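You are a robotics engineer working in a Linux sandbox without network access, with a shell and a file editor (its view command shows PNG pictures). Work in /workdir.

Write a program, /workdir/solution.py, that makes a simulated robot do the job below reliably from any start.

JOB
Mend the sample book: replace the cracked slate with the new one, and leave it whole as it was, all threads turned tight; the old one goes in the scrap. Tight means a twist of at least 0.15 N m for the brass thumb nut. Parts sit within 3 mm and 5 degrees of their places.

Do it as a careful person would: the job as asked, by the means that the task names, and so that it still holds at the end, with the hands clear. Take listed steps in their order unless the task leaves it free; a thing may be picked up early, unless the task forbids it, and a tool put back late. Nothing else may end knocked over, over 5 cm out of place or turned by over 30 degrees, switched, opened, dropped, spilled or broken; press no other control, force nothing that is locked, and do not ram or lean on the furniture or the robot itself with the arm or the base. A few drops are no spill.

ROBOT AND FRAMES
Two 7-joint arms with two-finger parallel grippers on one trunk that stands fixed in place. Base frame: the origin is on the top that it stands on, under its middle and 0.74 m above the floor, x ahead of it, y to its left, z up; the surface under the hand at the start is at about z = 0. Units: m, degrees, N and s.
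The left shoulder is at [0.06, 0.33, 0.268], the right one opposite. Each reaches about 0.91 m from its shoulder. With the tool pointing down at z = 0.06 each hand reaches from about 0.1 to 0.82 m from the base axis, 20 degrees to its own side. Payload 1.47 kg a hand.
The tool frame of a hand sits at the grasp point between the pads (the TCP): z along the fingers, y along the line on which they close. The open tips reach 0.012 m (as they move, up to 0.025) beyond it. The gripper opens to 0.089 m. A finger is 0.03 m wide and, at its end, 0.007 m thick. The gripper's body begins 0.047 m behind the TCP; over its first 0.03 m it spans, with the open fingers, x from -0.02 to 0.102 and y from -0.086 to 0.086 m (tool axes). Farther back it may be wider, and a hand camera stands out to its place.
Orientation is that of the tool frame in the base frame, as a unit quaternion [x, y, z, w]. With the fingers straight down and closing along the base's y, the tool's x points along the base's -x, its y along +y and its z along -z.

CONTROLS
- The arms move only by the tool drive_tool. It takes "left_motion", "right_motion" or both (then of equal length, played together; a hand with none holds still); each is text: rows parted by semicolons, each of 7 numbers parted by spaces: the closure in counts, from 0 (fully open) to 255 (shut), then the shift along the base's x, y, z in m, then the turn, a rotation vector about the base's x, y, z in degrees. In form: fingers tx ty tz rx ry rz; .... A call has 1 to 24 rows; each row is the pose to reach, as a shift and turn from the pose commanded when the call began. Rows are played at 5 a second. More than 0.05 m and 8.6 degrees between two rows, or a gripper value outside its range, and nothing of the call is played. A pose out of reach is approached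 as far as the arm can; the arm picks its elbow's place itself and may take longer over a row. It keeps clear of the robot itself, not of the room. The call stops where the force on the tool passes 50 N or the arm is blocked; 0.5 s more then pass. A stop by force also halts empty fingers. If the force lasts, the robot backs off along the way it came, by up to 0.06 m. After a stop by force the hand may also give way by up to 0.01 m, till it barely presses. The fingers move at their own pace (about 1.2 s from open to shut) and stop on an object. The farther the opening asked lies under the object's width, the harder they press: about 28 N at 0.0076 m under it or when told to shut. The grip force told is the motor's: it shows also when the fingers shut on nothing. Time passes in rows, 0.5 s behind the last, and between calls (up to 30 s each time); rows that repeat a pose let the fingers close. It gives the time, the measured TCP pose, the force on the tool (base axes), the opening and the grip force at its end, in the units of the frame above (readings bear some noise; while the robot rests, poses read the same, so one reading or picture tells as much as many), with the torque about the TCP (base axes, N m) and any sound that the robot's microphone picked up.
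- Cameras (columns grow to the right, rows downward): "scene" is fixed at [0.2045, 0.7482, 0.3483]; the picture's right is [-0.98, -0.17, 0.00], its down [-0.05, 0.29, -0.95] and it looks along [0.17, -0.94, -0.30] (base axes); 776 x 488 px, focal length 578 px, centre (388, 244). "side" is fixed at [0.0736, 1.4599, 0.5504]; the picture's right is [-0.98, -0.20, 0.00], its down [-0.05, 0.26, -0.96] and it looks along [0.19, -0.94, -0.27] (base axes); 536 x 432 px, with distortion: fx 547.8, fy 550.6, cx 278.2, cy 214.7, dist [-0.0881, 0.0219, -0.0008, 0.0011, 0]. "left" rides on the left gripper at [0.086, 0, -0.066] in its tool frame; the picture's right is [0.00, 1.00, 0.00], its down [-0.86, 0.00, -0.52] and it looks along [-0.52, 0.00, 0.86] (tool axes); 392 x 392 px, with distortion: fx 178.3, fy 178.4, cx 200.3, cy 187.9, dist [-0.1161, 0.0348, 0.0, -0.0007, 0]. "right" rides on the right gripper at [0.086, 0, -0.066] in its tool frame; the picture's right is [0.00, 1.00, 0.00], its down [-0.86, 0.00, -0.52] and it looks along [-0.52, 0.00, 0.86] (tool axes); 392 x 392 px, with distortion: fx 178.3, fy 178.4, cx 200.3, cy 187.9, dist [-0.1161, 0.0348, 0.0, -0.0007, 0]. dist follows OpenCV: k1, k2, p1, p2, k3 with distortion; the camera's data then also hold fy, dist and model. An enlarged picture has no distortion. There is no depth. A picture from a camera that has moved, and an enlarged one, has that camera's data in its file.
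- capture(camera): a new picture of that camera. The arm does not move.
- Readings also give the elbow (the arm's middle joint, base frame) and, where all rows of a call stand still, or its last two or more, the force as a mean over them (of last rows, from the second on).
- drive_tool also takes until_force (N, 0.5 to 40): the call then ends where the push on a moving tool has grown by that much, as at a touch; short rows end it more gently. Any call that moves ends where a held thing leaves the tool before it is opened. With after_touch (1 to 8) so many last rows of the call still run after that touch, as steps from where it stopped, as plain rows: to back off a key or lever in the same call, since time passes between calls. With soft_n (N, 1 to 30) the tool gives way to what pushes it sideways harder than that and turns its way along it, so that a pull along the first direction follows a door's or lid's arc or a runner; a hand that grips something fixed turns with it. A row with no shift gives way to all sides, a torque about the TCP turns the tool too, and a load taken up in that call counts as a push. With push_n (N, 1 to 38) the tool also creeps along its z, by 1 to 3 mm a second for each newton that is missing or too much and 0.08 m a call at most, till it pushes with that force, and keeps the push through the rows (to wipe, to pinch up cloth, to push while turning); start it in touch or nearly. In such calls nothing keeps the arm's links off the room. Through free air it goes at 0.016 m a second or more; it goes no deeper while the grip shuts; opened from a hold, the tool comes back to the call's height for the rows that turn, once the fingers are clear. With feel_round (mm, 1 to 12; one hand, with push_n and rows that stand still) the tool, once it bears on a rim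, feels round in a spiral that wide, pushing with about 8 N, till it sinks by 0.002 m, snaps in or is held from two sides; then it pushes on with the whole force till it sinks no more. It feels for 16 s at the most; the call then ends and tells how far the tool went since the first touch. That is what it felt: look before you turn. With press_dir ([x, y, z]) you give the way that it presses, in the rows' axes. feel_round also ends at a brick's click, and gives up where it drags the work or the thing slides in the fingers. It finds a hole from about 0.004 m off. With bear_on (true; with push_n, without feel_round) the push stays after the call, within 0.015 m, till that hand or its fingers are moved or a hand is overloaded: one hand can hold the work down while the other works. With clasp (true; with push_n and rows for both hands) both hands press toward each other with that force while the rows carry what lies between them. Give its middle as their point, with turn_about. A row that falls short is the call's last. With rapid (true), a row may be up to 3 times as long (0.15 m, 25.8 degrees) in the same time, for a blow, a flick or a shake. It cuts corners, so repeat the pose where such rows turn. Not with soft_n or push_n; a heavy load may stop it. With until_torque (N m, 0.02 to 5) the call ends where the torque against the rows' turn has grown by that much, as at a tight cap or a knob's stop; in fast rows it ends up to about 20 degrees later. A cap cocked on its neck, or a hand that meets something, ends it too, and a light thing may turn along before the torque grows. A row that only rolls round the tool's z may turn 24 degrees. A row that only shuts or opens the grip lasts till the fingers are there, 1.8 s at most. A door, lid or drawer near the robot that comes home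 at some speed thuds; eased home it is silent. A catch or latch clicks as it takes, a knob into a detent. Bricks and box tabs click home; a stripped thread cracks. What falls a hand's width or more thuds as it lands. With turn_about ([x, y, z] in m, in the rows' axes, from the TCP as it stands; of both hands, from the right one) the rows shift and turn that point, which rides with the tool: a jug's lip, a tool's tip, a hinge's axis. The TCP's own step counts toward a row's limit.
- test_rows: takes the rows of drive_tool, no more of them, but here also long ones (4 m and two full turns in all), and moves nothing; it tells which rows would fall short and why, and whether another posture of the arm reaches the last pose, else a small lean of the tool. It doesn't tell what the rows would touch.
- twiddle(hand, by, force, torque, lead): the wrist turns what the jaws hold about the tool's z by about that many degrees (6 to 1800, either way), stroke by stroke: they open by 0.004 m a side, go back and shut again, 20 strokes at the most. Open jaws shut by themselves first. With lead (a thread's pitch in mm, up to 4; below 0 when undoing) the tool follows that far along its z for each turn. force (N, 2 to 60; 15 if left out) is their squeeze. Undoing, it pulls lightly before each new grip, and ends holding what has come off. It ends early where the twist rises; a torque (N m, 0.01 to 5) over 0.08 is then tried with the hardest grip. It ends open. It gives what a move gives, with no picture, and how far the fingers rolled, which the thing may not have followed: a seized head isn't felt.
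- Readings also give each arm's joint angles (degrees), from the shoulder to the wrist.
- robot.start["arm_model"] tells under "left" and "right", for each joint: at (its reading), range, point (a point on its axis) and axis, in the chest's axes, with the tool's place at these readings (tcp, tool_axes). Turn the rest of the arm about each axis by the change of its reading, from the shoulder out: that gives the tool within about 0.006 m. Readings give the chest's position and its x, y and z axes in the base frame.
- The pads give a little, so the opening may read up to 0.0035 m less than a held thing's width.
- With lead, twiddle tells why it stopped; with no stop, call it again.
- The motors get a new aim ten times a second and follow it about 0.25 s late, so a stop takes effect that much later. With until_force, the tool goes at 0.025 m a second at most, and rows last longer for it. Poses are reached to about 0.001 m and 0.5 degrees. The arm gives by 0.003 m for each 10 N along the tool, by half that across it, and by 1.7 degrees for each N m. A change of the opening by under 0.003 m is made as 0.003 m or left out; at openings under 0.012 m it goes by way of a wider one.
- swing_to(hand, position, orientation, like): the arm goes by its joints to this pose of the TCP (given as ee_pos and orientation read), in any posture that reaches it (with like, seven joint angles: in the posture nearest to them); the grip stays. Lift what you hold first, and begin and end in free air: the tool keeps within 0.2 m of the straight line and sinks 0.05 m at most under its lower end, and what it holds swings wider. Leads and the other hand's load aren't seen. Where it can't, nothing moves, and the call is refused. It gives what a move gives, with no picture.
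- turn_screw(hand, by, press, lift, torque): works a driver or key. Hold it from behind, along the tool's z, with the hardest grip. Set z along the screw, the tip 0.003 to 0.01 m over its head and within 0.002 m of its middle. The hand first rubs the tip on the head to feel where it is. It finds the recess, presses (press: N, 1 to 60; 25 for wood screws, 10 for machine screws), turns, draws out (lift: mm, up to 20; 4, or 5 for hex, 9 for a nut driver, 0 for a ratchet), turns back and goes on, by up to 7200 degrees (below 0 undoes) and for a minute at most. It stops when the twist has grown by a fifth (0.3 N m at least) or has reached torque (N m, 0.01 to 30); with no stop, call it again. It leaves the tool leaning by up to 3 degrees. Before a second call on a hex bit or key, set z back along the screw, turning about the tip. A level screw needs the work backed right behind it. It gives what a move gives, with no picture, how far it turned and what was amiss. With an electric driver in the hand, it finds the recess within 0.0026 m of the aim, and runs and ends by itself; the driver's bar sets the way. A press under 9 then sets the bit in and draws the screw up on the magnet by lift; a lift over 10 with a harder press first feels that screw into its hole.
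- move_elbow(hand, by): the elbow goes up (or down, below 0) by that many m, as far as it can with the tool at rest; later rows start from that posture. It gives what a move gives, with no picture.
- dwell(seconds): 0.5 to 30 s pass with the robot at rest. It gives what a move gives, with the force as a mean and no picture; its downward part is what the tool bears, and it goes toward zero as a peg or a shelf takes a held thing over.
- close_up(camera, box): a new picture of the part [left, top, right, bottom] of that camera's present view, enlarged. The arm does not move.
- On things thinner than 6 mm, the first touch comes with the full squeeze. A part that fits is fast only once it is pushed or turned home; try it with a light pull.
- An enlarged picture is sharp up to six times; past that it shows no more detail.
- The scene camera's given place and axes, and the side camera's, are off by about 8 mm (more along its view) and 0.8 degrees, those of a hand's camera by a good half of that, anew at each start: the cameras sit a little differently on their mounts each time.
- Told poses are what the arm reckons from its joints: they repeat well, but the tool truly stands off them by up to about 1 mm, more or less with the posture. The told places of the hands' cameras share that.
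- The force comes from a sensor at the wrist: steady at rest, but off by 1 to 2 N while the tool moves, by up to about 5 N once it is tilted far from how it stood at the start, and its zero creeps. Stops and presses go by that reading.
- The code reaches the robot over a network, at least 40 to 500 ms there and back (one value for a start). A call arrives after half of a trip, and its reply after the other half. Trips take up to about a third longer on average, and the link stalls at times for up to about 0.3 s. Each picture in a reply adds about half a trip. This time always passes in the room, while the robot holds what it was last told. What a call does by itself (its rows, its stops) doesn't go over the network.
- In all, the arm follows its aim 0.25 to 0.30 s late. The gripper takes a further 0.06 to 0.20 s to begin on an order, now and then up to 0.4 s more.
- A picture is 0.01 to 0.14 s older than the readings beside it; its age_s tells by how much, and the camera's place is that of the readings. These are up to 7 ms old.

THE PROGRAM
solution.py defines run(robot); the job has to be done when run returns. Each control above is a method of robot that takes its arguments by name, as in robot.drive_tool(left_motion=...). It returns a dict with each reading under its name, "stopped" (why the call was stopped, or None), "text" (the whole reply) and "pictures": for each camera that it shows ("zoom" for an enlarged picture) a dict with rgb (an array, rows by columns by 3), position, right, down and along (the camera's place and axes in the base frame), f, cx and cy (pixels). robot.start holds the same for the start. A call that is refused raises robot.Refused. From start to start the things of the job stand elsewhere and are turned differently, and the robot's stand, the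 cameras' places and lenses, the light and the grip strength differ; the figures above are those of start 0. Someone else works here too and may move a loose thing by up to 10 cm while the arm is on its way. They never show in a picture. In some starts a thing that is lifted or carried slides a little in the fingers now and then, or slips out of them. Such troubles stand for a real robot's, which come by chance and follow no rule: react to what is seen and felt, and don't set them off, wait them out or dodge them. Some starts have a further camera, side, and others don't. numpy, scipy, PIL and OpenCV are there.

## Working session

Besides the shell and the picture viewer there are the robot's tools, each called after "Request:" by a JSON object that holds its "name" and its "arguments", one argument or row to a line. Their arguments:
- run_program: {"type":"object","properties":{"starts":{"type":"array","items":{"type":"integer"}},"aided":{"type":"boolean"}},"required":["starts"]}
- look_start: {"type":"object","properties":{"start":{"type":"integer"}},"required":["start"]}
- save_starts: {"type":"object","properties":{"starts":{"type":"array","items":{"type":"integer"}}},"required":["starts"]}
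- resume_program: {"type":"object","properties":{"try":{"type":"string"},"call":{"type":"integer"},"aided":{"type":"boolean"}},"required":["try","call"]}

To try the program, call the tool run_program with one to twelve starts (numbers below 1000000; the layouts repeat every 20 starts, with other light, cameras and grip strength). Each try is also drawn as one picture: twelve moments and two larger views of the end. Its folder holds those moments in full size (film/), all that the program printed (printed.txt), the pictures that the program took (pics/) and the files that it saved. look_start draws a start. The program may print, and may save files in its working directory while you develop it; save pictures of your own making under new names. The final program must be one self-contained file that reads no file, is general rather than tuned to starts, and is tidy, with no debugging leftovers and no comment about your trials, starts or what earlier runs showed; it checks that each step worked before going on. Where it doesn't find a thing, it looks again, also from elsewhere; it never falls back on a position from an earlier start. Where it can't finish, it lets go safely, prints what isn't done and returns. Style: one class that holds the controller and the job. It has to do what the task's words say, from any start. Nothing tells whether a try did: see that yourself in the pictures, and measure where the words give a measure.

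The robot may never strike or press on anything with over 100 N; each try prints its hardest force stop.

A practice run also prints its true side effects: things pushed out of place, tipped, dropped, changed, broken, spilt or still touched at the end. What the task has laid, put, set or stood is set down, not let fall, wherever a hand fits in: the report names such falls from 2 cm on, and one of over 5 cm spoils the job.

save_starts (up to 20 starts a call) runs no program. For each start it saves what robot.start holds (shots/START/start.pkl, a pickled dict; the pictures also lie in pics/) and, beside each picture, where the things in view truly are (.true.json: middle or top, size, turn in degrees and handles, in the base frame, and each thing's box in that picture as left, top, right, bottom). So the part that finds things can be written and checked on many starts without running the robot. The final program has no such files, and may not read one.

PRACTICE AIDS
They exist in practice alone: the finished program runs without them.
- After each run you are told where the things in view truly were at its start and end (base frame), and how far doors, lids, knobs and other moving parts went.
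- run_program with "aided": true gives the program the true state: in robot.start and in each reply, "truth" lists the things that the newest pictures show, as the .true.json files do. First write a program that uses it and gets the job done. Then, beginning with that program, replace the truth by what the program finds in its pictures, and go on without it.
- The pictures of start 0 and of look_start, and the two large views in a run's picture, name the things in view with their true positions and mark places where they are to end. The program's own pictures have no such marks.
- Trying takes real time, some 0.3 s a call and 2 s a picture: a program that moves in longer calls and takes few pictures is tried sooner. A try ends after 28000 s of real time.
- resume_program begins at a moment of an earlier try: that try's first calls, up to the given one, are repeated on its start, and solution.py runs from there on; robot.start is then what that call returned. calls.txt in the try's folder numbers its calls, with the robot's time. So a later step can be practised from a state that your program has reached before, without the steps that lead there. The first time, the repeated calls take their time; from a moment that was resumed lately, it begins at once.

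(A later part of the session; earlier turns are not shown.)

```bash
cd /workdir; sed -n 345,700p main.py
```

```text
    # ------------------------------------------------------------------ pictures

    @staticmethod
    def told_pose(picture):
        pose = np.eye(4)
        axes = np.column_stack([picture['right'], picture['down'], picture['along']])
        pose[:3, :3], pose[:3, 3] = Rotation.from_matrix(axes).as_matrix(), picture['position']
        return pose

    def camera(self, view):
        return view.told @ self.mount_error

    def project(self, view, points, camera=None):
        """The pixels that show the points."""
        camera = self.camera(view) if camera is None else camera
        x, y, z = np.moveaxis((points - camera[:3, 3]) @ camera[:3, :3], -1, 0)
        x, y = x / np.maximum(z, 0.002), y / np.maximum(z, 0.002)
        lens = view.lens
        if lens.get('dist') is not None:
            k1, k2, p1, p2, k3 = lens['dist']
            r2 = np.minimum(x * x + y * y, 4.0)
            gain = 1 + r2 * (k1 + r2 * (k2 + r2 * k3))
            x, y = (x * gain + 2 * p1 * x * y + p2 * (r2 + 2 * x * x),
                    y * gain + 2 * p2 * x * y + p1 * (r2 + 2 * y * y))
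        return np.stack([lens['f'] * x + lens['cx'], lens.get('fy', lens['f']) * y + lens['cy']], -1) - 0.5

    @staticmethod
    def sample(image, pixels):
        """The image at a two-dimensional array of pixels; zero outside it."""
        pixels = np.clip(pixels, -9, 9999).astype(np.float32)
        return cv2.remap(image, pixels[..., 0], pixels[..., 1], cv2.INTER_LINEAR)

    def look(self, pose=None, shape=None, margin=0.02):
        """A picture from the hand's camera; with a pose and a shape, enlarged round that thing."""
        if pose is None:
            return self.read_picture(self.call('capture', camera='right')['pictures']['right'])
        wide = SimpleNamespace(lens=self.lens, told=self.tool() @ self.bracket)
        length, width, _ = SIZE[shape]
        pixels = self.project(wide, self.carry(pose, self.corners(length + 2 * margin, width + 2 * margin)))
        limit = np.array(self.lens['rgb'].shape[1::-1])
        pixels = np.clip(pixels, 0, limit)
        side = np.clip(np.ptp(pixels, axis=0).max(), limit.min() / 6, limit.min())
        corner = np.clip((pixels.min(0) + pixels.max(0) - side) / 2, 0, limit - side)
        box = [int(edge) for edge in (*corner, *(corner + side))]
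        return self.read_picture(self.call('close_up', camera='right', box=box)['pictures']['zoom'])

    def read_picture(self, picture):
        """A view: the picture, its colours against the table's, and the pixels that the hand leaves free."""
        rgb = np.asarray(picture['rgb'], np.float32)
        view = SimpleNamespace(lens=picture, told=self.told_pose(picture), rgb=rgb)
        red, green, blue = cv2.split(np.log(cv2.GaussianBlur(rgb, (0, 0), 0.7) + 4))
        colours = np.dstack([red - green, blue - green, green])
        view.clear = self.uncovered(view, self.finger_hulls())
        if self.table_colour is None:
            pixels = self.project(view, self.map_points()[30:100, 70:210])
            seen = self.sample(colours, pixels)[self.sample(view.clear, pixels) > 0.99]
            self.table_colour = np.median(seen, axis=0)
        table = self.table_colour
        bare = (np.linalg.norm(colours[..., :2] - table[:2], axis=2) < 0.06) & (colours[..., 2] > table[2] - 0.8)
        light = np.median(colours[bare, 2]) if bare.mean() > 0.05 else table[2]
        view.colours = colours - np.float32([*table[:2], light])
        return view

    @staticmethod
    def finger_reach(opening):
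        """How far the tips stand beyond the TCP."""
        return 0.025 - 3.6 * (opening - 0.03) ** 2

    def finger_hulls(self):
        """Convex bodies that hold the fingers and the gripper's front, in the base frame."""
        inner, tip = self.width() / 2, self.finger_reach(self.width()) + 0.001
        hulls = [[(x, y, z) for x in (-0.04, 0.036) for y in (-0.07, 0.07) for z in (-0.047, -0.05)]]
        for side in (-1, 1):
            pad = [(inner, tip), (inner + 0.008, tip), (inner, tip - 0.045), (inner + 0.016, tip - 0.045)]
            link = [(inner, tip - 0.045), (inner + 0.022, tip - 0.045), (inner * 0.6, -0.05), (inner + 0.03, -0.05)]
            hulls += [[(x, side * y, z) for x in (-0.015, 0.015) for y, z in part] for part in (pad, link)]
        return [self.carry(self.tool(), hull) for hull in hulls]

    def uncovered(self, view, hulls):
        mask = np.ones(view.rgb.shape[:2], np.float32)
        for hull in hulls:
            pixels = np.clip(self.project(view, hull), -3000, 3000).astype(np.int32)
            cv2.fillConvexPoly(mask, cv2.convexHull(pixels), 0.0)
        return mask

    def clear_for(self, view, thing):
        """The pixels in which neither the hand nor what it holds hides the thing."""
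        if self.held is None or self.held is thing:
            return view.clear
        length, width, depth = SIZE[self.held.shape]
        box = np.vstack([self.corners(length + 0.008, width + 0.004, z) for z in (0.001, -depth)])
        return view.clear * self.uncovered(view, [self.carry(self.tool() @ self.in_hand, box)])

    @staticmethod
    def likeness(colours, colour, spread):
        """From 0 to 1, how nearly the pixels are of this colour, in light or in shade."""
        hue = np.linalg.norm(colours[..., :2] - colour[:2], axis=-1) / spread
        shade = (colours[..., 2] - colour[2]) / (0.3 + 2 * spread)
        return (1 / (1 + hue ** 4 + shade ** 4)).astype(np.float32)

    def bare_table(self, view):
        return self.likeness(view.colours, np.array([0.0, 0.0, -0.15]), 0.1)

    def paper(self, view):
        return self.likeness(view.colours, PAPER, 0.09) * (view.colours[..., 2] > -0.3)

    def coloured_like(self, view, thing):
        if thing.colour is None:
            return 1 - np.maximum(self.paper(view), self.bare_table(view))
        if thing is self.nut:
            red, blue, light = cv2.split(view.colours)
            return np.clip(5 * (0.25 * np.maximum(light, 0) - blue - 0.5 * red) - 0.9, 0, 1)
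        return self.likeness(view.colours, thing.colour, 0.06 + 0.25 * np.linalg.norm(thing.colour[:2]))

    # ------------------------------------------------------------------ finding things in a picture

    def stencils(self, shape, yaw, cell):
        """Weights, on a grid of this cell, for a thing's own colour and for the paper of its label."""
        length, width, _ = SIZE[shape]
        half = math.ceil((math.hypot(length, width) / 2 + 0.014) / cell)
        x, y = np.mgrid[-half:half + 1, -half:half + 1] * cell
        cos, sin = math.cos(math.radians(yaw)), math.sin(math.radians(yaw))
        x, y = cos * x + sin * y, cos * y - sin * x
        outside = np.hypot(x, y) - length / 2 if shape == 'nut' else np.maximum(abs(x) - length / 2, abs(y) - width / 2)
        label = (abs(x - LABEL_CENTRE[0]) < LABEL_SIZE[0] / 2) & (abs(y) < LABEL_SIZE[1] / 2) & (shape == 'plate')
        body, ring = (outside < 0) & ~label, (outside > 0.002) & (outside < 0.012)
        own = body / body.sum() - ring / ring.sum()
        if shape != 'plate':
            return [np.float32(own)]
        return [np.float32(0.6 * own), np.float32(0.4 * (label / label.sum() - body / body.sum()))]

    def candidates(self, view, thing, centre, span, height, count=1):
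        """The likeliest poses of a thing that lies level at this height within span of centre."""
        cell = 0.0015 if thing.shape == 'nut' else 0.002 if span < 0.1 else 0.003
        half = math.ceil((span + SIZE[thing.shape][0] / 2) / cell)
        grid = np.moveaxis(np.mgrid[-half:half + 1, -half:half + 1], 0, -1) * cell + centre
        pixels = self.project(view, np.dstack([grid, np.full(grid.shape[:2], height)]))
        clear = self.clear_for(view, thing)
        layers = [self.sample(np.float32((layer - 0.5) * clear), pixels)
                  for layer in (self.coloured_like(view, thing), self.paper(view))]
        best, best_yaw = np.full(grid.shape[:2], -1.0), np.zeros(grid.shape[:2])
        for yaw in range(0, {'plate': 360, 'tray': 180, 'nut': 1}[thing.shape], 4):
            score = sum(cv2.filter2D(layer, -1, stencil, borderType=cv2.BORDER_CONSTANT)
                        for layer, stencil in zip(layers, self.stencils(thing.shape, yaw, cell)))
            best_yaw[score > best], best = yaw, np.maximum(best, score)
        best[np.linalg.norm(grid - centre, axis=2) > span] = -1
        poses = []
        while len(poses) < count and best.max() > 0.3:
            peak = np.unravel_index(np.argmax(best), best.shape)
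            poses.append(self.frame((*grid[peak], height), best_yaw[peak]))
            best[np.linalg.norm(grid - grid[peak], axis=2) < 0.05] = -1
        return poses

    @staticmethod
    def rectangle(length, width, spacing, spare):
        """Points along a rectangle's sides, but for its corners; their outward normals; their sides' numbers."""
        points, normals, sides = [], [], []
        for side, (x, y) in enumerate(((1, 0), (-1, 0), (0, 1), (0, -1))):
            run = width if x else length
            for along in np.linspace(spare - run / 2, run / 2 - spare, round(run / spacing)):
                points.append((x * length / 2 + along * y, y * width / 2 + along * x, 0.0))
                normals.append((x, y, 0.0))
                sides.append(side)
        return np.array(points), np.array(normals), np.array(sides)

    def edges(self, view, shape, pose):
        """A shape's edges in this view: points, the ways from their plain side across them, and their numbers.

        A plate and the nut are traced from the top face out to the outline (edges 0 to 3), a plate only where
        no wall shows and also in to its label (4 to 7). The tray is traced from the table in to its silhouette.
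        """
        length, width, depth = SIZE[shape]
        if shape == 'nut':
            angles = np.radians(np.arange(-45, 315, 5))
            outward = np.column_stack([np.cos(angles), np.sin(angles), np.zeros(len(angles))])
            return outward * length / 2, outward, np.arange(len(angles)) * 4 // len(angles)
        rim, outward, sides = self.rectangle(length, width, 0.003, 0.004 if shape == 'plate' else 0.014)
        sight = (np.linalg.inv(pose) @ self.camera(view))[:3, 3] - rim
        wall = np.sum(sight * outward, axis=1) / sight[:, 2]
        rim[wall > 0, 2] = -depth
        if shape == 'tray':
            return rim, -outward, sides
        sharp = wall < 0.06
        label, from_label, label_sides = self.rectangle(*LABEL_SIZE, 0.002, 0.003)
        return (np.vstack([rim[sharp], label + LABEL_CENTRE]), np.vstack([outward[sharp], -from_label]),
                np.r_[sides[sharp], label_sides + 4])

    def trace(self, view, thing, pose, reach):
        """Where each edge of the thing truly lies in the view, sought within reach of where the pose puts it."""
        points, ways, edges = self.edges(view, thing.shape, pose)
        tangents, steps = np.cross(ways, (0, 0, 1.0)), np.linspace(-reach, reach, 41)
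        lines = points[:, None] + steps[:, None] * ways[:, None]
        strands = [self.project(view, self.carry(pose, lines + side * tangents[:, None]))
                   for side in (0.0, -0.0007, 0.0007)]
        visible = self.sample(self.clear_for(view, thing), strands[0])[:, 4:21].min(1) > 0.99
        colours, rgb = (sum(self.sample(image, strand) for strand in strands) / 3 for image in (view.colours, view.rgb))
        weights = (1, 1, {'plate': 1.0, 'nut': 0.6, 'tray': 0.0}[thing.shape])
        departed = np.linalg.norm((colours - colours[:, :4].mean(1, keepdims=True)) * weights, axis=2) > 0.18
        first = np.argmax(departed, axis=1)[:, None]
        slope = np.linalg.norm(np.gradient(cv2.GaussianBlur(rgb, (7, 1), 1.5), axis=1), axis=2)
        per_step = np.linalg.norm(strands[0][:, 21] - strands[0][:, 20], axis=1)[:, None]
        index = np.arange(len(steps))
        slope *= abs(index - first) <= 2 + 2.5 / per_step
        slope = np.maximum(slope - 0.5 * slope.max(1, keepdims=True), 0) + 1e-9
        offsets = (slope * steps).sum(1) / slope.sum(1)
        seen = self.project(view, self.carry(pose, points + offsets[:, None] * ways))
        along = strands[2][:, 20] - strands[1][:, 20]
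        across = np.column_stack([-along[:, 1], along[:, 0]]) / (np.linalg.norm(along, axis=1)[:, None] + 1e-9)
        across *= np.sign(np.sum(across * (strands[0][:, 21] - strands[0][:, 20]), axis=1))[:, None]
        found = visible & departed.any(1)
        return SimpleNamespace(points=points[found], edges=edges[found], seen=seen[found], across=across[found],
                               visible=np.bincount(edges[visible], minlength=8))

    def misfit(self, view, marks, pose, bleed, camera=None):
        """Pixels from the traced edges to the pose's, where outline and label may each bleed a little."""
        pixels = self.project(view, self.carry(pose, marks.points), camera)
        return np.sum((pixels - marks.seen) * marks.across, axis=1) + bleed[marks.edges // 4]

    @staticmethod
    def solve(misfits, start, slack, scale):
        """The values, each within about its slack of zero, that make most misfits small against scale."""
        def residuals(values):
            return np.r_[scale * np.arcsinh(misfits(values) / scale), values / slack]

        return least_squares(residuals, start, x_scale='jac', max_nfev=30).x

    def align(self, views, thing, guess, height_slack, tilt_slack):
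        """The pose near guess that best lays the thing's edges on the views'; per edge, the points matched and seen."""
        plate = thing.shape == 'plate'
        tilt_slack = math.radians(tilt_slack if plate else 0.01)
        slack = np.array([1, 1, height_slack, tilt_slack, tilt_slack, 1e-4 if thing.shape == 'nut' else 1, 0.3, 0.3])

        def misfits(trial):
            pose = guess @ self.nudge(trial)
            return np.concatenate([self.misfit(view, marks, pose, trial[6:]) for view, marks in zip(views, traces)])

        change = np.zeros(8)
        for reach in (0.005 if thing.shape == 'nut' else 0.008, 0.005, 0.003, 0.002):
            traces = [self.trace(view, thing, guess @ self.nudge(change), reach) for view in views]
            edges = np.concatenate([marks.edges for marks in traces])
            if len(edges) < 16:
                return guess, np.zeros(8), np.ones(8)
            change = self.solve(misfits, change, slack, 100 * reach)
        matched = np.bincount(edges[abs(misfits(change)) < (1.3 if plate else 2.0)], minlength=8)
        return guess @ self.nudge(change), matched, sum(marks.visible for marks in traces)

    def fit(self, view, thing, guess, height_slack=0.004, tilt_slack=1.5):
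        """The thing's pose near guess, from its edges in one view; None if they do not match."""
        pose, matched, visible = self.align([view], thing, guess, height_slack, tilt_slack)
        confirmed, share = (matched >= 4) & (matched >= 0.4 * visible), matched.sum() / visible.sum()
        if share < 0.6 or np.sum(~confirmed & (visible >= 8)) > 1:
            return None
        if thing.shape == 'plate':
            end_known = confirmed[:2].any() or (thing is self.held and (confirmed[2:6].all() or share > 0.8))
            placed = end_known and confirmed[4:6].any() and confirmed[[2, 3, 6, 7]].sum() >= 2
            return pose if placed and confirmed.sum() >= 5 else None
        return pose if confirmed.sum() >= 3 or (thing is self.held and confirmed.sum() >= 2) else None

    def colour_of(self, view, thing, pose):
        """A plate's colour, taken beside its label."""
        points = [[(x, y, 0) for x in np.linspace(-0.075, 0.045, 25)] for y in (-0.018, 0.018)]
        pixels = self.project(view, self.carry(pose, points))
        clear = self.sample(self.clear_for(view, thing), pixels) > 0.99
        return np.median(self.sample(view.colours, pixels)[clear], axis=0) if clear.any() else np.zeros(3)

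    def claimed(self, pose, thing):
        """Whether another thing that could be mistaken for this one is known to lie there."""
        return any(other is not self.held and (thing.colour is None or other.colour is thing.colour)
                   and self.gap(pose, other.pose, axes=2) < 0.04 for other in self.others(thing))

    def measure(self, view, thing, guess, span=0.04):
        """The pose, in an enlarged view, of a thing that lies about level at or near guess; None if there is none."""
        def starts():
            yield guess
            for height in (guess[2, 3], *((0.03, 0.055, NUT_TOP) if thing is self.nut else ())):
                for pose in self.candidates(view, thing, guess[:2, 3], span, height):
                    yield from (pose, pose @ self.frame((0, 0, 0), 180))

        for start in starts():
            pose = self.fit(view, thing, start)
            if pose is None or self.claimed(pose, thing):
                continue
            if thing.shape != 'plate':
                return pose
            colour = self.colour_of(view, thing, pose)
            if thing.colour is None and abs(pose[2, 3] - guess[2, 3]) < 0.007:
                thing.colour = colour
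            if thing.colour is not None and np.linalg.norm((colour - thing.colour)[:2]) < 0.16:
                return pose
        return None

    def evidence(self, view, thing):
        """For each pixel 1 if it shows the thing's colour, 0 if that cannot be told, and else -1."""
        alike = [self.carry(other.pose, self.vertices(other.shape))
                 for other in self.others(thing) if other.colour is thing.colour]
        own, label = self.coloured_like(view, thing), self.paper(view) * (thing.shape == 'plate')
        if thing is self.nut:
            own = np.maximum(own, self.likeness(view.colours, BRASS_ON_BLUE, 0.15))
        return (own - (1 - own) * (1 - label)) * view.clear * self.uncovered(view, alike)

    def silhouette_pose(self, views, thing, place):
        """The pose, however tilted, in which a thing near place best covers its colour in several views; or None.

        Which face is up shows only on a nut that stands about on its rim, by its collar.
        """
        depth = SIZE[thing.shape][2]
        body = self.vertices(thing.shape) + (0, 0, depth / 2)
        layers = [self.evidence(view, thing) for view in views]
        grid = np.moveaxis(np.mgrid[-0.2:0.2:0.003, -0.2:0.2:0.003, 0.002:0.11:0.003], 0, -1) + (*place[:2, 3], 0)
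        votes = sum(self.sample(layer, self.project(view, grid.reshape(len(grid), -1, 3)))
                    for view, layer in zip(views, layers))
        blobs, count = ndimage.label(votes.reshape(grid.shape[:3]) > 1.5)
        if not count:
            return None
        blob = grid[blobs == np.argmax(np.bincount(blobs[blobs > 0]))]
        along = np.linalg.svd(blob - blob.mean(0), full_matrices=False)[2][0]
        start = self.frame(blob.mean(0), math.degrees(math.atan2(along[1], along[0])))

        def covered(change, row_sums):
            points = self.carry(start @ self.nudge(change), body)
            buried = 1e6 * max(0.0, -0.001 - points[:, 2].min())
            return buried + sum(self.enclosed(sums, self.project(view, points)) for view, sums in zip(views, row_sums))

        def settle(change):
            simplex = change + np.vstack([np.zeros(6), np.diag([0.005] * 3 + [0.2] * 3)])
            return minimize(covered, change, (against,), method='Nelder-Mead',
                            options={'initial_simplex': simplex, 'maxfev': 300})

        against = [-np.cumsum(layer, axis=1) for layer in layers]
        leans = [(0, 0)] + [(lean * math.cos(way), lean * math.sin(way)) for way in np.radians(range(0, 360, 60))
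                            for lean in (0.6, 1.3, *[2.3] * (thing is self.nut))]
        rough = sorted((settle(np.r_[0, 0, 0, lean, 0]) for lean in leans), key=lambda result: result.fun)
        best = min((settle(result.x) for result in rough[:5]), key=lambda result: result.fun)
        area = covered(best.x, [np.cumsum(view.clear, axis=1) for view in views])
        if -best.fun <= (0.2 if thing is self.nut else 0.4) * area:
            return None
        pose = start @ self.nudge(best.x)
        if pose[2, 2] < 0 and (thing is not self.nut or self.tilt(pose) < ON_RIM):
            pose = pose @ FINGERS_DOWN
        return pose @ self.frame((0, 0, depth / 2))

    def refine(self, views, plate, rough):
        """A plate's pose, made closer by its edges in several views, and whether it shows no label."""
        pose, matched, visible = max((self.align(views, plate, rough @ self.frame((0, 0, 0), way), 0.005, 15.0)
                                      for way in (0, 180)), key=lambda result: result[1].sum())
        trusted = matched[:4].sum() > 0.5 * visible[:4].sum() and self.gap(pose, rough) < 0.01
        return pose if trusted else rough, matched[4:].sum() < 0.25 * visible[4:].sum()

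    @staticmethod
    def enclosed(row_sums, pixels):
        """The sum of an image, given summed along its rows, over the convex hull of pixels."""
        hull = cv2.convexHull(np.float32(pixels))[:, 0]
        hull = np.roll(hull, -np.argmin(hull[:, 1]), axis=0)
        bottom, (height, width) = np.argmax(hull[:, 1]), row_sums.shape
        rows = np.arange(max(0, math.ceil(hull[0, 1])), min(height, math.ceil(hull[bottom, 1])))
        sides = [np.interp(rows, side[:, 1], side[:, 0])
```

```bash
cd /workdir; python3 -c "
import cv2, numpy as np
ims=[cv2.resize(cv2.imread('runs/059_start3026/fit%03d.jpg'%i),(460,460)) for i in (39,46,50,55,60,66)]
cv2.imwrite('v/a.jpg',np.vstack([np.hstack(ims[:3]),np.hstack(ims[3:])]))"
```

```text
(no output)
```

View /workdir/v/a.jpg

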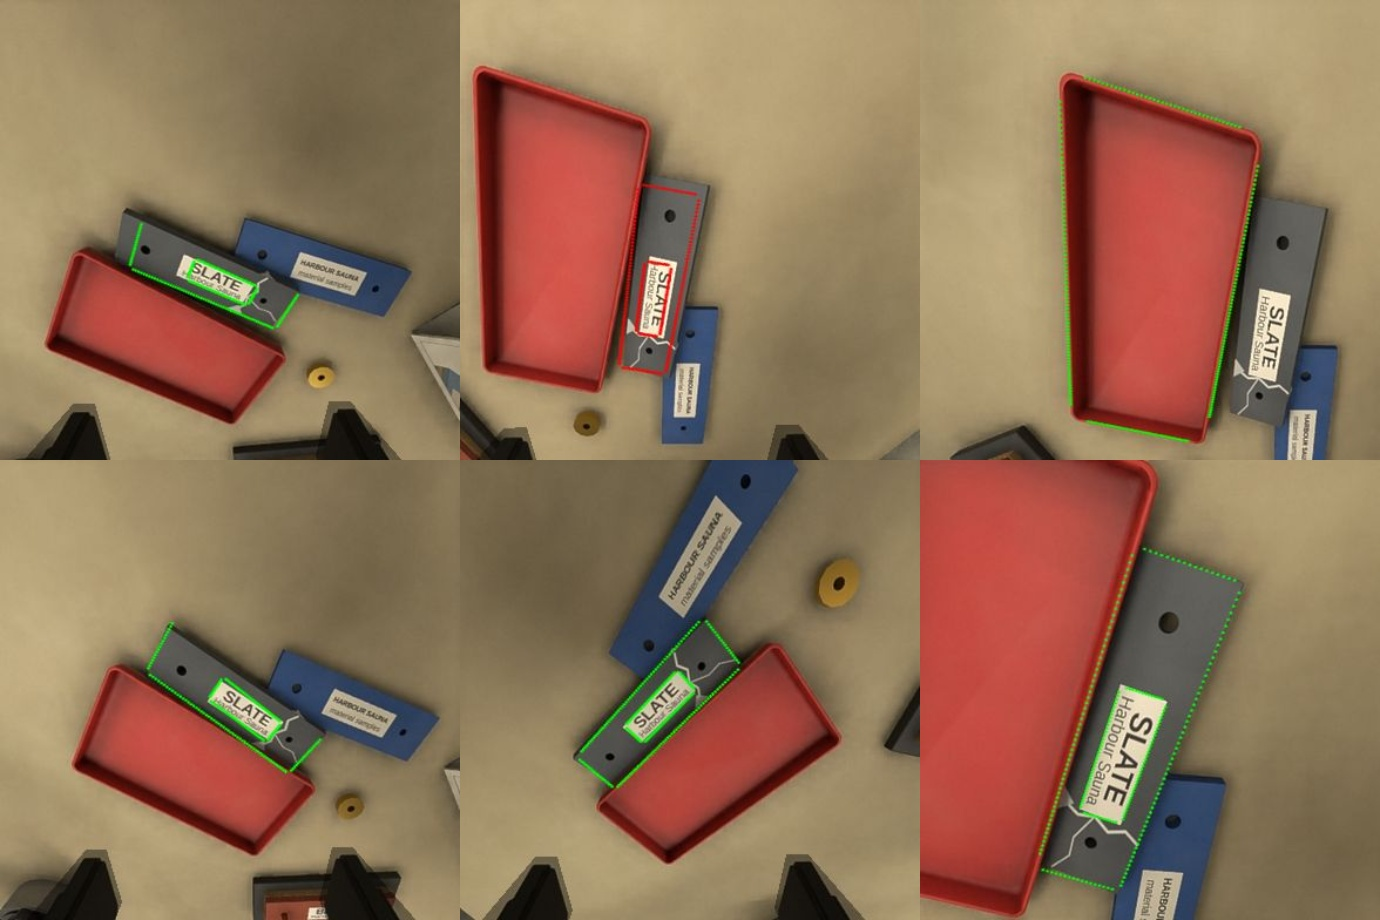

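```bash
cd /workdir; sed -n 968,1010p main.py; sed -n 1448,1590p main.py
```

```text
            return (self.gap(tool, self.aim) - 10 * min(self.on_map(room, xy), 0.045)
                    - 10 * min(self.on_map(headroom, xy), 0.12) + 10 * (not self.reaches(tool, self.stance, 0.003)))

        for _ in range(3):
            way = 180 * (abs(self.wrap(yaw - self.yaw(thing.pose))) > 90)
            over = self.upright(thing.pose[:2, 3], CARRY_HEIGHT, self.yaw(thing.pose) + way)
            beside = [over @ self.frame((back, side * aside, 0)) for back in (-0.025, 0.01) for side in (-1, 1)]
            self.travel(min(beside[:2] if any(self.reaches(tool, self.stance, 0.003) for tool in beside[:2])
                            else beside, key=cost))
            view = self.look(thing.pose, thing.shape)
            pose = self.measure(view, thing, thing.pose)
            if pose is not None:
                pose = self.fit(view, thing, self.level(pose, thing.pose[2, 3]), height_slack=0.0005, tilt_slack=0.2)
            if pose is None:
                break
            if self.note(thing, pose) < 0.02:
                return
        self.lay_aside()
        self.search(thing)
        raise RuntimeError('the %s was not where it had been' % thing.name)

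    def inspect_load(self):
        """Measure how the held thing sits in the fingers, in which it may have slid. False if it cannot be made out."""
        guess = self.tool() @ self.in_hand
        view = self.look(guess, self.held.shape, 0.012)
        for slide in sorted(np.arange(-7, 8) * 0.06 * SIZE[self.held.shape][0], key=abs):
            start = self.tool() @ self.frame((slide, 0, 0)) @ self.in_hand
            pose = self.fit(view, self.held, start, height_slack=0.003 if self.held.shape == 'plate' else 0.001)
            if pose is not None and self.gap(pose, start) < 0.015:
                self.in_hand = np.linalg.inv(self.tool()) @ pose
                if self.tilt(self.in_hand) < 1.5:
                    self.in_hand = FINGERS_DOWN @ self.level(FINGERS_DOWN @ self.in_hand)
                return True
        return False

    # ------------------------------------------------------------------ taking things up

    def grips(self, thing):
        """The stances and tool poses in which the arm could hold a thing, the handiest first.

        A plate is best held by its middle, unless only another hold gets it into the scrap tray;
        one that has to be turned over, by the end far from the camera. A nut that has to be turned is
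        best held at the pads' edge far from the camera and, if it stands on its rim, facing the camera.
        return tight

    # ------------------------------------------------------------------ the job

    def on_post(self):
        seat = self.goals(self.nut)[0]
        return self.gap(self.nut.pose, seat, axes=2) < 0.005 and self.tilt(self.nut.pose) < 15

    def within_tray(self, thing):
        corners = self.carry(np.linalg.inv(self.tray.pose) @ thing.pose, self.vertices(thing.shape))
        return bool(np.all(abs(corners[:, :2]) < np.array(SIZE['tray'][:2]) / 2) and np.all(corners[:, 2] < 0))

    def is_aside(self, thing):
        """Whether a thing lies flat on the table, with room round it and well away from the book."""
        body = self.carry(thing.pose, self.vertices(thing.shape))
        by_book = self.footprint(thing) & self.footprint(self.top, BOOK_BERTH + 0.005)
        return (body[:, 2].max() < SIZE[thing.shape][2] + 0.006 and self.room(body, thing).min() > 0.012
                and not by_book.any() and not self.within_tray(thing))

    def is_scrapped(self, plate):
        if self.within_tray(plate):
            self.search(self.tray)
        return self.within_tray(plate)

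    def is_in_book(self, plate):
        """Whether a plate lies in its place on the stack; if so, it counts as the book's top from now on."""
        seat = self.goals(plate)[0]
        if plate.inverted or self.gap(plate.pose, seat) > 0.004 or np.linalg.norm(self.turn(plate.pose, seat)) > 3:
            return False
        self.things = self.others(self.top)
        plate.pose, self.top = self.level(plate.pose, seat[2, 3]), plate
        return True

    def recover(self):
        """After a mishap, get the hand clear, with its load if it still has one."""
        if self.strained and self.aim[2, 3] > POST_TOP + 0.03:
            inward = self.shoulder + (0.35, 0.0) - self.aim[:2, 3]
            self.move(self.shifted(self.aim, *0.04 * inward / np.linalg.norm(inward)))
        if self.held is not None:
            return self.lift()
        if self.closure == 255:
            self.set_opening(min(max(self.width() + 0.014, OPENING['nut']), FULL_OPENING))
        self.rise()

    def attempt(self, step, tries=4):
        """Repeat a step until it reports success."""
        troubled = False
        for _ in range(tries):
            try:
                if troubled:
                    self.recover()
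                troubled = False
                if step() is not False:
                    return
            except (RuntimeError, self.robot.Refused) as trouble:
                print('Trying again:', trouble)
                troubled = True
        raise TimeoutError('a step failed %d times' % tries)

    def bring(self, thing, arrived, put):
        """Move a thing with put until a picture shows that it has arrived; at length, reach a little farther."""
        rounds = itertools.count()

        def step():
            self.daring = min(0.02, 0.004 * max(0, next(rounds) - 7))
            if self.held is None:
                self.locate(thing)
                if arrived(thing):
                    return True
                self.pick(thing)
            if self.held is not None:
                self.lay_aside() if self.strained else put()
            return False

        self.attempt(step, tries=20)

    def open_book(self):
        """Take off the nut and the plates down to the cracked slate; gives the plates laid aside."""
        def nut_is_off(nut):
            if self.on_post() or nut.pose[2, 3] < NUT_TOP - 0.01:
                return self.is_aside(nut)
            self.search(self.top)
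            return False

        self.nut.pose = self.goals(self.nut)[0]
        self.bring(self.nut, nut_is_off, self.lay_aside)
        lifted = []
        while self.top.pose[2, 3] > BACK_SIZE[2] + SIZE['plate'][2] / 2:
            plate = self.top
            self.attempt(lambda: self.locate(plate))
            if np.linalg.norm((plate.colour - SLATE)[:2]) < 0.15:
                plate.name, plate.colour, self.cracked_slate = 'cracked slate', self.new_slate.colour, plate
                return lifted
            self.bring(plate, self.is_aside, self.lay_aside)
            lifted.append(plate)
        raise RuntimeError('there is no slate in the book')

    def fasten(self):
        """Screw the nut on. False if it had to come off again: tight too high up, or upside down and never tight."""
        self.bring(self.nut, lambda nut: self.on_post(), self.start_nut)
        self.nut.inverted = not self.tighten()
        self.locate(self.nut)
        if self.on_post() and not self.nut.inverted and self.nut.pose[2, 3] < NUT_TOP + THREAD_LENGTH / 2:
            return True
        self.bring(self.nut, self.is_aside, self.lay_aside)
        return False

    def mend(self):
        self.attempt(self.make_ready)
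        self.attempt(self.survey, tries=2)
        self.attempt(self.calibrate)
        lifted = self.open_book()
        self.to_do.pop(0)
        self.bring(self.cracked_slate, self.is_scrapped, self.scrap_plate)
        self.to_do.pop(0)
        self.bring(self.new_slate, self.is_in_book, self.thread_plate)
        self.to_do.pop(0)
        for plate in reversed(lifted):
            self.bring(plate, self.is_in_book, self.thread_plate)
        self.to_do.pop(0)
        self.attempt(self.fasten)
        self.to_do.pop(0)

    def withdraw(self):
        """Lay down what the hand holds, and lift it clear."""
        self.recover()
        if self.held is not None:
            self.lay_aside()
        self.rise(HOVER_HEIGHT + 0.06)

    def run(self):
        for stage in (self.mend, lambda: self.attempt(self.withdraw)):
            try:
                stage()
            except Exception as trouble:
                print('Stopped:', trouble)
        print('Not done: ' + '; '.join(self.to_do) if self.to_do else 'The book is mended.')


def run(robot):
    BookMender(robot).run()
```

```bash
cd /workdir; sed -n 401,460p runs/059_start3026/log.txt | cut -c1-190; cat runs/059_start3026/printed.txt | sort | uniq -c | head; echo; cat runs/0[45]*/log.txt | grep "set_opening<close_on" | grep -o " w[0-9.]* " | sort | uniq -c | sort -k2 | awk '{printf "%s:%s ", $2,$1}'
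```

```text
   DRAG cracked slate (-15.5 -4.5 91.8 y-173.99 t-19.92,16.22)
   RECOVER None
258 548s travel<examine (14.1 -31.2 218.9 y109.70 t-0.23,-0.12) F [0.2, 0.1, 0.3] M [-0.01, 0.02, 0.02] w88.7 q [-51, 37, 153, 148, -17, 67, 5] {'right hand out of reach, approached as far a
   RECOVER None
259 549s recover<recover (45.4 -55.6 217.8 y109.70 t0.03,-0.16) F [0.5, 0.2, 0.6] M [-0.02, 0.06, 0.02] w88.7 q [-54, 45, 152, 152, -20, 71, 3] 
260 555s travel<take_stance (341.9 -432.9 329.7 y-20.04 t-0.02,-0.11) F [0.4, -0.1, 0.2] M [0.03, 0.05, 0.01] w88.7 q [-122, 62, 137, 128, -38, 103, 45] 
261 556s travel<take_stance (341.8 -432.6 329.7 y-19.92 t0.09,-0.13) F [0.3, 0.1, 0.3] M [0.01, 0.02, 0.01] w88.7 q [-122, 63, 137, 128, -38, 103, 45] 
262 560s swing<take_stance (341.9 -432.9 329.7 y-19.92 t0.09,-0.13) F [0.2, 0.1, 0.6] M [-0.01, 0.02, 0.01] w88.7 q [-19, -35, -1, 132, 0, 83, 0] 
263 565s travel<examine (25.6 -29.4 228.8 y96.16 t-0.16,-0.01) F [0.3, -0.1, 0.5] M [0.02, 0.04, 0.02] w88.7 q [42, -49, 44, 145, 32, 77, -30] {'right hand out of reach, approached as far as
   RECOVER None
264 566s recover<recover (57.6 -54.4 229.0 y96.16 t0.01,-0.16) F [0.2, 0.0, 0.3] M [0.0, 0.02, 0.01] w88.7 q [42, -52, 38, 149, 30, 78, -35] 
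265 572s travel<take_stance (342.3 -433.1 330.1 y-19.92 t0.04,0.23) F [0.2, 0.2, 0.3] M [-0.02, 0.03, 0.02] w88.7 q [-19, -35, 0, 131, 0, 84, 0] 
266 573s swing<take_stance (342.3 -432.9 330.1 y-19.92 t0.15,0.21) F [0.2, 0.0, 0.4] M [0.01, 0.01, 0.01] w88.7 q [-19, -35, 0, 131, 0, 84, 0] 
267 578s travel<examine (25.2 -28.8 229.2 y96.32 t-0.16,-0.01) F [0.3, -0.1, 0.4] M [0.03, 0.04, 0.02] w88.7 q [41, -49, 44, 145, 33, 77, -31] {'right hand out of reach, approached as far as
   RECOVER None
268 579s recover<recover (57.1 -54.6 228.1 y96.32 t-0.08,-0.09) F [0.1, 0.0, 0.3] M [0.0, 0.01, 0.01] w88.7 q [42, -52, 38, 149, 30, 78, -35] 
269 584s travel<take_stance (341.6 -433.3 330.1 y-19.81 t0.11,-0.02) F [0.0, 0.1, 0.4] M [-0.01, 0.0, 0.02] w88.7 q [-19, -35, -1, 132, 0, 84, 0] 
270 585s swing<take_stance (342.2 -432.5 329.9 y-19.81 t0.11,-0.02) F [0.1, 0.3, 0.5] M [-0.03, 0.01, 0.02] w88.7 q [-19, -35, -1, 132, 0, 84, 0] 
271 591s travel<examine (25.5 -30.1 229.1 y96.16 t-0.08,-0.09) F [0.3, -0.2, 0.5] M [0.03, 0.03, 0.02] w88.7 q [41, -49, 44, 145, 33, 78, -31] {'right hand out of reach, approached as far as
   RECOVER None
272 592s recover<recover (56.8 -54.2 229.2 y96.00 t0.01,-0.16) F [-0.1, 0.1, 0.6] M [-0.01, -0.03, 0.02] w88.7 q [42, -52, 38, 149, 30, 78, -35] 
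273 597s travel<take_stance (341.5 -432.9 330.1 y-20.04 t0.23,-0.04) F [0.2, 0.1, 0.6] M [-0.01, 0.02, 0.02] w88.7 q [-19, -35, -1, 132, 0, 83, 0] 
274 598s swing<take_stance (341.4 -432.7 330.0 y-19.92 t0.25,0.07) F [0.0, 0.0, 0.4] M [0.01, 0.0, 0.02] w88.7 q [-19, -35, -1, 132, 0, 83, 0] 
275 604s travel<examine (26.1 -29.5 229.2 y96.41 t-0.49,-0.03) F [0.2, -0.3, 0.3] M [0.05, 0.01, 0.02] w88.7 q [42, -48, 44, 145, 32, 77, -30] {'right hand out of reach, approached as far as
   RECOVER None
276 605s recover<recover (57.7 -54.7 229.0 y96.49 t-0.24,-0.09) F [0.2, -0.2, 0.4] M [0.03, 0.01, 0.01] w88.7 q [42, -52, 38, 149, 30, 78, -36] 
277 610s travel<take_stance (342.0 -433.0 329.6 y-20.04 t0.21,-0.15) F [0.3, -0.1, 0.4] M [0.01, 0.03, 0.01] w88.7 q [-20, -35, 0, 132, 0, 83, 0] 
278 611s swing<take_stance (342.0 -433.0 329.8 y-20.04 t0.32,-0.17) F [0.4, -0.1, 0.4] M [0.02, 0.05, 0.02] w88.7 q [-20, -35, 0, 132, 0, 83, 0] 
279 616s travel<examine (18.9 -29.0 227.8 y97.70 t-0.25,0.06) F [0.1, 0.0, 0.3] M [0.01, 0.01, 0.02] w88.7 q [41, -50, 45, 145, 34, 78, -32] {'right hand out of reach, approached as far as t
   RECOVER None
280 618s recover<recover (50.5 -53.7 228.0 y97.70 t-0.16,-0.01) F [-0.1, 0.1, 0.4] M [0.0, -0.01, 0.01] w88.7 q [41, -54, 40, 149, 32, 79, -37] 
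281 623s travel<take_stance (342.3 -433.2 330.4 y-20.04 t0.21,-0.15) F [0.2, -0.1, 0.5] M [0.03, 0.02, 0.01] w88.7 q [-20, -35, 0, 132, 0, 83, 0] 
282 624s swing<take_stance (342.2 -432.9 330.3 y-20.04 t0.23,-0.04) F [0.2, 0.1, 0.3] M [0.0, 0.02, 0.01] w88.7 q [-20, -35, 0, 132, 0, 83, 0] 
283 629s travel<examine (18.6 -29.5 228.0 y97.70 t-0.32,-0.02) F [0.1, -0.1, 0.5] M [0.02, 0.02, 0.02] w88.7 q [41, -50, 45, 145, 34, 78, -32] {'right hand out of reach, approached as far as
   RECOVER None
284 630s recover<recover (50.4 -54.0 227.6 y97.70 t-0.16,-0.01) F [0.0, 0.0, 0.2] M [0.01, -0.01, 0.01] w88.7 q [42, -53, 39, 149, 31, 79, -36] 
285 636s travel<take_stance (341.9 -432.7 329.9 y-19.92 t0.17,0.32) F [0.0, 0.0, 0.4] M [0.02, 0.01, 0.01] w88.7 q [-20, -35, 0, 132, 0, 83, 0] 
286 637s swing<take_stance (341.8 -432.8 329.8 y-19.92 t0.17,0.32) F [0.1, -0.2, 0.4] M [0.03, 0.02, 0.01] w88.7 q [-20, -35, 0, 132, 0, 83, 0] 
287 642s travel<examine (21.3 -29.7 228.1 y97.22 t-0.30,-0.34) F [0.2, -0.3, 0.2] M [0.06, 0.02, 0.02] w88.7 q [40, -50, 45, 144, 34, 78, -32] {'right hand out of reach, approached as far as
   RECOVER None
288 643s recover<recover (52.9 -55.1 228.2 y97.13 t-0.22,-0.42) F [0.2, 0.0, 0.4] M [0.01, 0.02, 0.02] w88.7 q [41, -54, 39, 149, 32, 80, -37] 
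289 649s travel<take_stance (341.8 -432.6 330.2 y-20.15 t-0.02,-0.11) F [0.1, 0.0, 0.3] M [0.01, 0.02, 0.01] w88.7 q [-21, -35, 1, 131, 1, 84, 0] 
290 650s travel<take_stance (341.8 -432.3 330.3 y-20.15 t-0.02,-0.11) F [0.1, -0.0, 0.3] M [-0.02, 0.04, 0.01] w88.7 q [-21, -35, 1, 131, 0, 84, 0] 
291 651s swing<take_stance (341.8 -432.3 330.3 y-20.15 t0.00,0.00) F [0.4, -0.1, 0.5] M [0.02, 0.06, 0.02] w88.7 q [-20, -35, 0, 131, 0, 84, 0] 
292 656s travel<examine (19.6 -29.0 227.9 y97.54 t-0.24,-0.10) F [0.2, 0.0, 0.3] M [0.01, 0.02, 0.02] w88.7 q [41, -50, 45, 145, 34, 78, -32] {'right hand out of reach, approached as far as 
   RECOVER None
293 658s recover<recover (51.7 -54.0 227.7 y97.54 t0.01,-0.16) F [0.1, -0.1, 0.3] M [0.01, 0.01, 0.02] w88.7 q [42, -53, 39, 149, 31, 79, -36] 
294 663s travel<take_stance (342.4 -433.8 329.9 y-19.70 t0.00,0.00) F [0.3, -0.1, 0.0] M [0.02, 0.04, 0.02] w88.7 q [-21, -35, 0, 131, 0, 84, -1] 
295 664s travel<take_stance (342.3 -433.6 329.8 y-19.58 t0.11,-0.02) F [0.2, 0.1, 0.4] M [0.0, 0.0, 0.02] w88.7 q [-21, -35, 0, 131, 0, 83, -1] 
296 665s swing<take_stance (341.2 -432.9 329.9 y-20.04 t0.11,-0.02) F [0.3, 0.1, 0.4] M [0.0, 0.04, 0.02] w88.7 q [-21, -35, 0, 132, 0, 84, 0] 
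297 671s travel<examine (20.8 -29.6 228.6 y97.29 t-0.01,0.16) F [0.3, 0.0, 0.2] M [0.01, 0.04, 0.02] w88.7 q [41, -50, 45, 145, 34, 78, -32] {'right hand out of reach, approached as far as t
   RECOVER None
298 672s recover<recover (52.5 -53.9 228.3 y97.29 t0.16,0.01) F [0.2, 0.1, 0.3] M [-0.01, 0.03, 0.02] w88.7 q [41, -54, 40, 149, 32, 79, -37] 
299 677s travel<take_stance (342.0 -433.0 330.0 y-20.04 t-0.09,0.13) F [0.4, 0.2, 0.3] M [-0.02, 0.05, 0.02] w88.7 q [-21, -35, 0, 131, 0, 84, 0] 
300 678s travel<take_stance (341.9 -432.6 330.0 y-19.92 t0.02,0.11) F [0.2, 0.0, 0.5] M [0.01, 0.04, 0.01] w88.7 q [-21, -35, 1, 131, 0, 84, 0] 
301 679s swing<take_stance (342.0 -432.6 330.0 y-19.92 t0.02,0.11) F [0.1, 0.1, 0.5] M [0.0, 0.01, 0.02] w88.7 q [-21, -35, 1, 131, 0, 84, 0] 
302 685s travel<examine (19.9 -29.7 228.0 y97.54 t0.33,-0.14) F [0.1, -0.1, 0.4] M [0.02, 0.0, 0.02] w88.7 q [42, -50, 45, 145, 34, 78, -32] {'right hand out of reach, approached as far as t
   RECOVER None
303 686s recover<recover (52.1 -53.9 228.3 y97.54 t0.42,-0.22) F [0.0, -0.1, 0.5] M [0.02, -0.01, 0.01] w88.7 q [41, -54, 39, 149, 32, 79, -37] 
304 691s travel<take_stance (342.6 -432.6 329.6 y-20.15 t-0.49,-0.15) F [0.1, -0.1, 0.6] M [0.02, 0.01, 0.02] w88.7 q [-20, -34, 0, 131, 0, 84, 0] 
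      1                                         ~~~~~~~~~~~~~~~^^^^^^^^^^^^
      1          ~~~~~~~~~~~~^^
      1     def attempt(s,step,tries=4): return super().attempt(step,tries)
      1     raise TimeoutError('a step failed %d times' % tries)
      1     self.attempt(step, tries=20)
      1     self.bring(self.cracked_slate, self.is_scrapped, self.scrap_plate)
      1     try: super().mend()
      1     ~~~~~~~~~~^^^^^^^^^^^^^^^^^^^^^^^^^^^^^^^^^^^^^^^^^^^^^^^^^^^^^^^^
      1     ~~~~~~~~~~~~^^^^^^^^^^^^^^^^
      1   File "solution.py", line 1505, in attempt

w0.0:1 w27.5:94 w27.6:186 w27.7:51 w27.8:10 w27.9:4 w28.0:8 w28.1:7 w28.4:1 w28.5:6 w28.7:2 w28.8:35 w28.9:2 w29.0:3 w29.1:14 w29.2:9 w29.3:8 w29.4:21 w29.5:145 w29.6:418 w29.7:113 w29.9:5 w30.0:30 w30.1:1 w49.9:94 w50.0:104 w50.1:26 w50.2:22 w50.4:1 w54.1:1 
```

```bash
cd /workdir; cat devtail.py | head -150; cat mk.sh; grep -l DRAG runs/*/log.txt | tail -30
```

```text
import pickle, traceback, sys, zlib, base64
class Dev(BookMender):
    NAMES={'cover':'sample book cover','new slate':'new slate','scrap tray':'scrap tray','thumb nut':'brass thumb nut','cracked slate':'cracked slate'}
    OWN=('f','g','n','k','T','robot','reading')
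    def __init__(s,robot,state=None):
        s.f=open('log.txt','w'); s.g=open('states.txt','w'); s.n=0; s.k=0; s.T={}
        if state:
            s.robot=robot; s.n,d=pickle.loads(zlib.decompress(base64.b64decode(state))); s.daring=0.0; s.__dict__.update(d)
            [setattr(t,'inverted',getattr(t,'inverted',False)) for t in s.things]
            s.reading=robot.start if 'right_ee_pos' in robot.start else d['last']
        else: super().__init__(robot)
        s.keep(robot.start)
    def dump(s):
        d={k:v for k,v in s.__dict__.items() if k not in s.OWN}
        d['lens']={**s.lens,'rgb':np.zeros_like(s.lens['rgb'])}
        d['last']={k:v for k,v in s.reading.items() if k not in('pictures','truth','text')}
        print(s.n,base64.b64encode(zlib.compress(pickle.dumps((s.n,d)),6)).decode(),file=s.g,flush=True)
    def keep(s,r):
        for t in r.get('truth',[]): s.T[t['name']]=t
    def log(s,*a): print(*a,file=s.f,flush=True)
    def P(s,p):
        if p is None: return None
        return '(%.1f %.1f %.1f y%.2f t%.2f,%.2f)'%(*(p[:3,3]*1000),s.yaw(p),math.degrees(p[2,0]),math.degrees(p[2,1]))
    def call(s,control,**a):
        if control in('capture','close_up'): s.dump()
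        s.n+=1
        try: r=super().call(control,**a)
        except Exception as e:
            s.log(s.n,control,'REFUSED',e); raise
        s.keep(r); h='right'
        fr=sys._getframe(1); st=[]
        while fr and len(st)<2:
            n=fr.f_code.co_name
            if n not in('play','move','call','wrapped','look'): st.append(n)
            fr=fr.f_back
        if control in('capture','close_up'): s.log(s.n,'PIC','<'.join(st),'res',((s.tool()-s.aim)[:3,3]*1e3).round(1).tolist())
        elif 'right_ee_pos' in r:
            ex={k:(v[:160] if isinstance(v,str) else v) for k,v in r.items() if not k.startswith(('left_','right_','chest','truth','text','pictures','time_s','right joints','left joints')) and v is not None}
            s.log(s.n,'%.0fs'%r['time_s'],'<'.join(st),s.P(s.tool()),'F',s.force().round(1).tolist(),'M',r[h+'_moment'],'w%.1f'%(1000*s.width()),'q',[round(x) for x in r[h+'_joint angles']],ex or '')
        return r
    def fit(s,view,thing,guess,**k):
        p=super().fit(view,thing,guess,**k); s.k+=1
        t=s.T.get(s.NAMES.get(thing.name,'oak sample'))
        s.log('   fit',s.k,thing.name,s.P(p),'guess',s.P(guess),('truth %s %s %s'%(t['centre'],t['yaw'],t['tilt'])) if t else '')
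        im=np.uint8(view.rgb[...,::-1]*(0.6+0.4*s.clear_for(view,thing)[...,None])).copy(); q=guess if p is None else p
        for x in s.project(view,s.carry(q,s.edges(view,thing.shape,q)[0])): cv2.circle(im,tuple(int(round(np.clip(y,-99,999)*16)) for y in x),10,(0,0,255) if p is None else (0,255,0),-1,cv2.LINE_AA,4)
        if s.k<200: cv2.imwrite('fit%03d.jpg'%s.k,im,[cv2.IMWRITE_JPEG_QUALITY,80])
        return p
    def calibrate(s):
        ok=super().calibrate(); e=s.mount_error; s.log('   mount',ok,(e[:3,3]*1000).round(1),Rotation.from_matrix(e[:3,:3]).as_rotvec(degrees=True).round(2),s.P(s.top.pose)); return ok
    def inspect_load(s):
        ok=super().inspect_load(); s.log('   in hand',ok,s.P(FINGERS_DOWN@s.in_hand)); return ok
    def feed(s,goal,a):
        s.dump(); s.log('   FEED',s.P(goal),a); n=s.n; r=super().feed(goal,a); s.log('   FED',s.P(r[0]),r[1],s.n-n,'calls'); return r
    def recover(s):
        s.dump(); s.log('   RECOVER',sys.exc_info()[1]); return super().recover()
    def note(s,thing,pose):
        r=super().note(thing,pose); s.log('   NOTE',thing.name,s.P(thing.pose),'moved %.1f'%(r*1e3),s.tr(thing)); return r
    def drop(s,where,spread,p):
        if not CHAOS or s.held is None: return
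        D=s.__dict__.setdefault('drops',{}); key=(s.held.name,where)
        rng=np.random.default_rng([CHAOS,s.n])
        if D.get(key,0)>=p: return
        D[key]=D.get(key,0)+1
        off=rng.uniform(-spread,spread,2); g=s.shifted(s.aim@s.frame((0,0,0),rng.uniform(-15,15)),*off)
        if s.reaches(g,s.stance): s.move(g)
        s.dump(); s.log('   DROP',s.held.name,where,(off*1e3).round()); print('DROP',s.held.name,where,s.n)
        s.closure=int(255*(1-OPENING[s.held.shape]/FULL_OPENING)); s.play([s.aim]*3)
    def line_up(s,*a):
        r=super().line_up(*a); s.drop('post',0.02 if s.held is s.nut else 0.045,1+(s.held is s.nut)); return r
    def lift(s):
        book=s.gap(s.aim,s.top.pose,axes=2)<0.07; super().lift()
        if book: s.drop('lift',0.03,1)
    def attempt(s,step,tries=4): return super().attempt(step,tries)
    def clear_grip(s,thing):
        r=super().clear_grip(thing); s.log('   GRIP',thing.name,r and (r[0],s.P(np.linalg.inv(thing.pose)@r[1]@FINGERS_DOWN),r[2])); return r
    def tr(s,thing):
        t=s.T.get(s.NAMES.get(thing.name,'oak sample'))
        return ('truth %s %s %s'%(t['centre'],t['yaw'],t['tilt'])) if t else ''
    def silhouette_pose(s,views,thing,place):
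        r=super().silhouette_pose(views,thing,place)
        s.log('   SILHOUETTE',thing.name,s.P(None if r is None else r@s.frame((0,0,-SIZE[thing.shape][2]/2))),None if r is None else round(s.tilt(r)),s.tr(thing))
        ims=[]
        for v in views:
            im=np.uint8(v.rgb[...,::-1]).copy()
            if r is not None:
                p=s.project(v,s.carry(r,s.vertices(thing.shape))); n=min(len(p)//2,12)
                for a in range(n):
                    for i,j,c in((a,(a+1)%n,(0,255,0)),(a,a+n,(0,0,255))): cv2.line(im,tuple(np.int32(p[i]*16)),tuple(np.int32(p[j]*16)),c,1,cv2.LINE_AA,4)
            ims.append(cv2.resize(im,(392,392)))
        cv2.imwrite('sil%03d.jpg'%s.n,np.hstack(ims)); return r
    def refine(s,*a):
        r=super().refine(*a); s.log('   REFINED',s.P(r[0]@s.frame((0,0,-.005))),round(s.tilt(r[0])),'inverted',r[1]); return r
    def turning_place(s,*a):
        s.dump(); r=super().turning_place(*a); s.log('   TURNING',s.P(r)); return r
    def drag_free(s,thing):
        s.dump(); s.log('   DRAG',thing.name,s.P(thing.pose)); return super().drag_free(thing)
    def free_spot(s,thing):
        p=super().free_spot(thing); im=np.dstack([s.free*255,(~s.tall)*255,(~s.taken(thing))*255]).astype(np.uint8)
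        s.log('   SPOT',thing.name,s.P(p))
        i=((p[:2,3]-(MAP_X[0],MAP_Y[0]))/CELL).astype(int); cv2.circle(im,(int(i[1]),int(i[0])),3,(0,0,255),-1); cv2.imwrite('map%03d.png'%s.n,im[::-1,::-1]); return p
    def mend(s):
        try: super().mend()
        except RuntimeError: raise
        except Exception: traceback.print_exc(file=sys.stdout); raise
    def lay_down(s,lying):
        if CHAOS and s.held is s.cracked_slate and s.gap(lying,s.tray.pose,axes=2)<0.03:
            s.carry_over(lying); s.drop('tray',0.05,2)
        return super().lay_down(lying)
_print=print; _last=[None]
def print(*a,**k):
    if 'file' not in k:
        a=tuple(str(x).replace('Trying again:','T:').replace('the fingers met something on the way to','met') for x in a)
        if a==_last[0] or (CHAOS and len(a)==2 and 'left the fingers' in a[1] and _last[0] and _last[0][0]=='DROP'): _last[0]=a; return
        _last[0]=a
    _print(*a,**k)
STATE=None; CHAOS=0
def run(robot):
    d=Dev(robot,STATE)
    try: experiment(d) if STATE else d.run()
    except Exception: traceback.print_exc(file=sys.stdout)
    print('calls',d.n,'time',d.reading['time_s'])
#!/bin/bash
# mk.sh [run call experimentfile]
cd /workdir; cat main.py devtail.py > solution.py
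if [ -n "$1" ]; then awk -v n=$2 '$1<=n{k=$1} END{print "state at",k}' runs/$1/states.txt; echo "STATE='$(awk -v n=$2 '$1<=n{s=$2} END{print s}' runs/$1/states.txt)'" >> solution.py; cat $3 >> solution.py; fi
python3 -c "import ast;ast.parse(open('solution.py').read())"
runs/030_start11/log.txt
runs/031_start20/log.txt
runs/031_start21/log.txt
runs/031_start22/log.txt
runs/031_start23/log.txt
runs/031_start24/log.txt
runs/031_start26/log.txt
runs/031_start27/log.txt
runs/031_start38/log.txt
runs/032_start23/log.txt
runs/033_start22/log.txt
runs/034_start28/log.txt
runs/034_start29/log.txt
runs/034_start30/log.txt
runs/034_start31/log.txt
runs/034_start32/log.txt
runs/034_start33/log.txt
runs/037_start43/log.txt
runs/037_start46/log.txt
runs/037_start48/log.txt
runs/037_start50/log.txt
runs/037_start51/log.txt
runs/037_start52/log.txt
runs/059_start3026/log.txt
```

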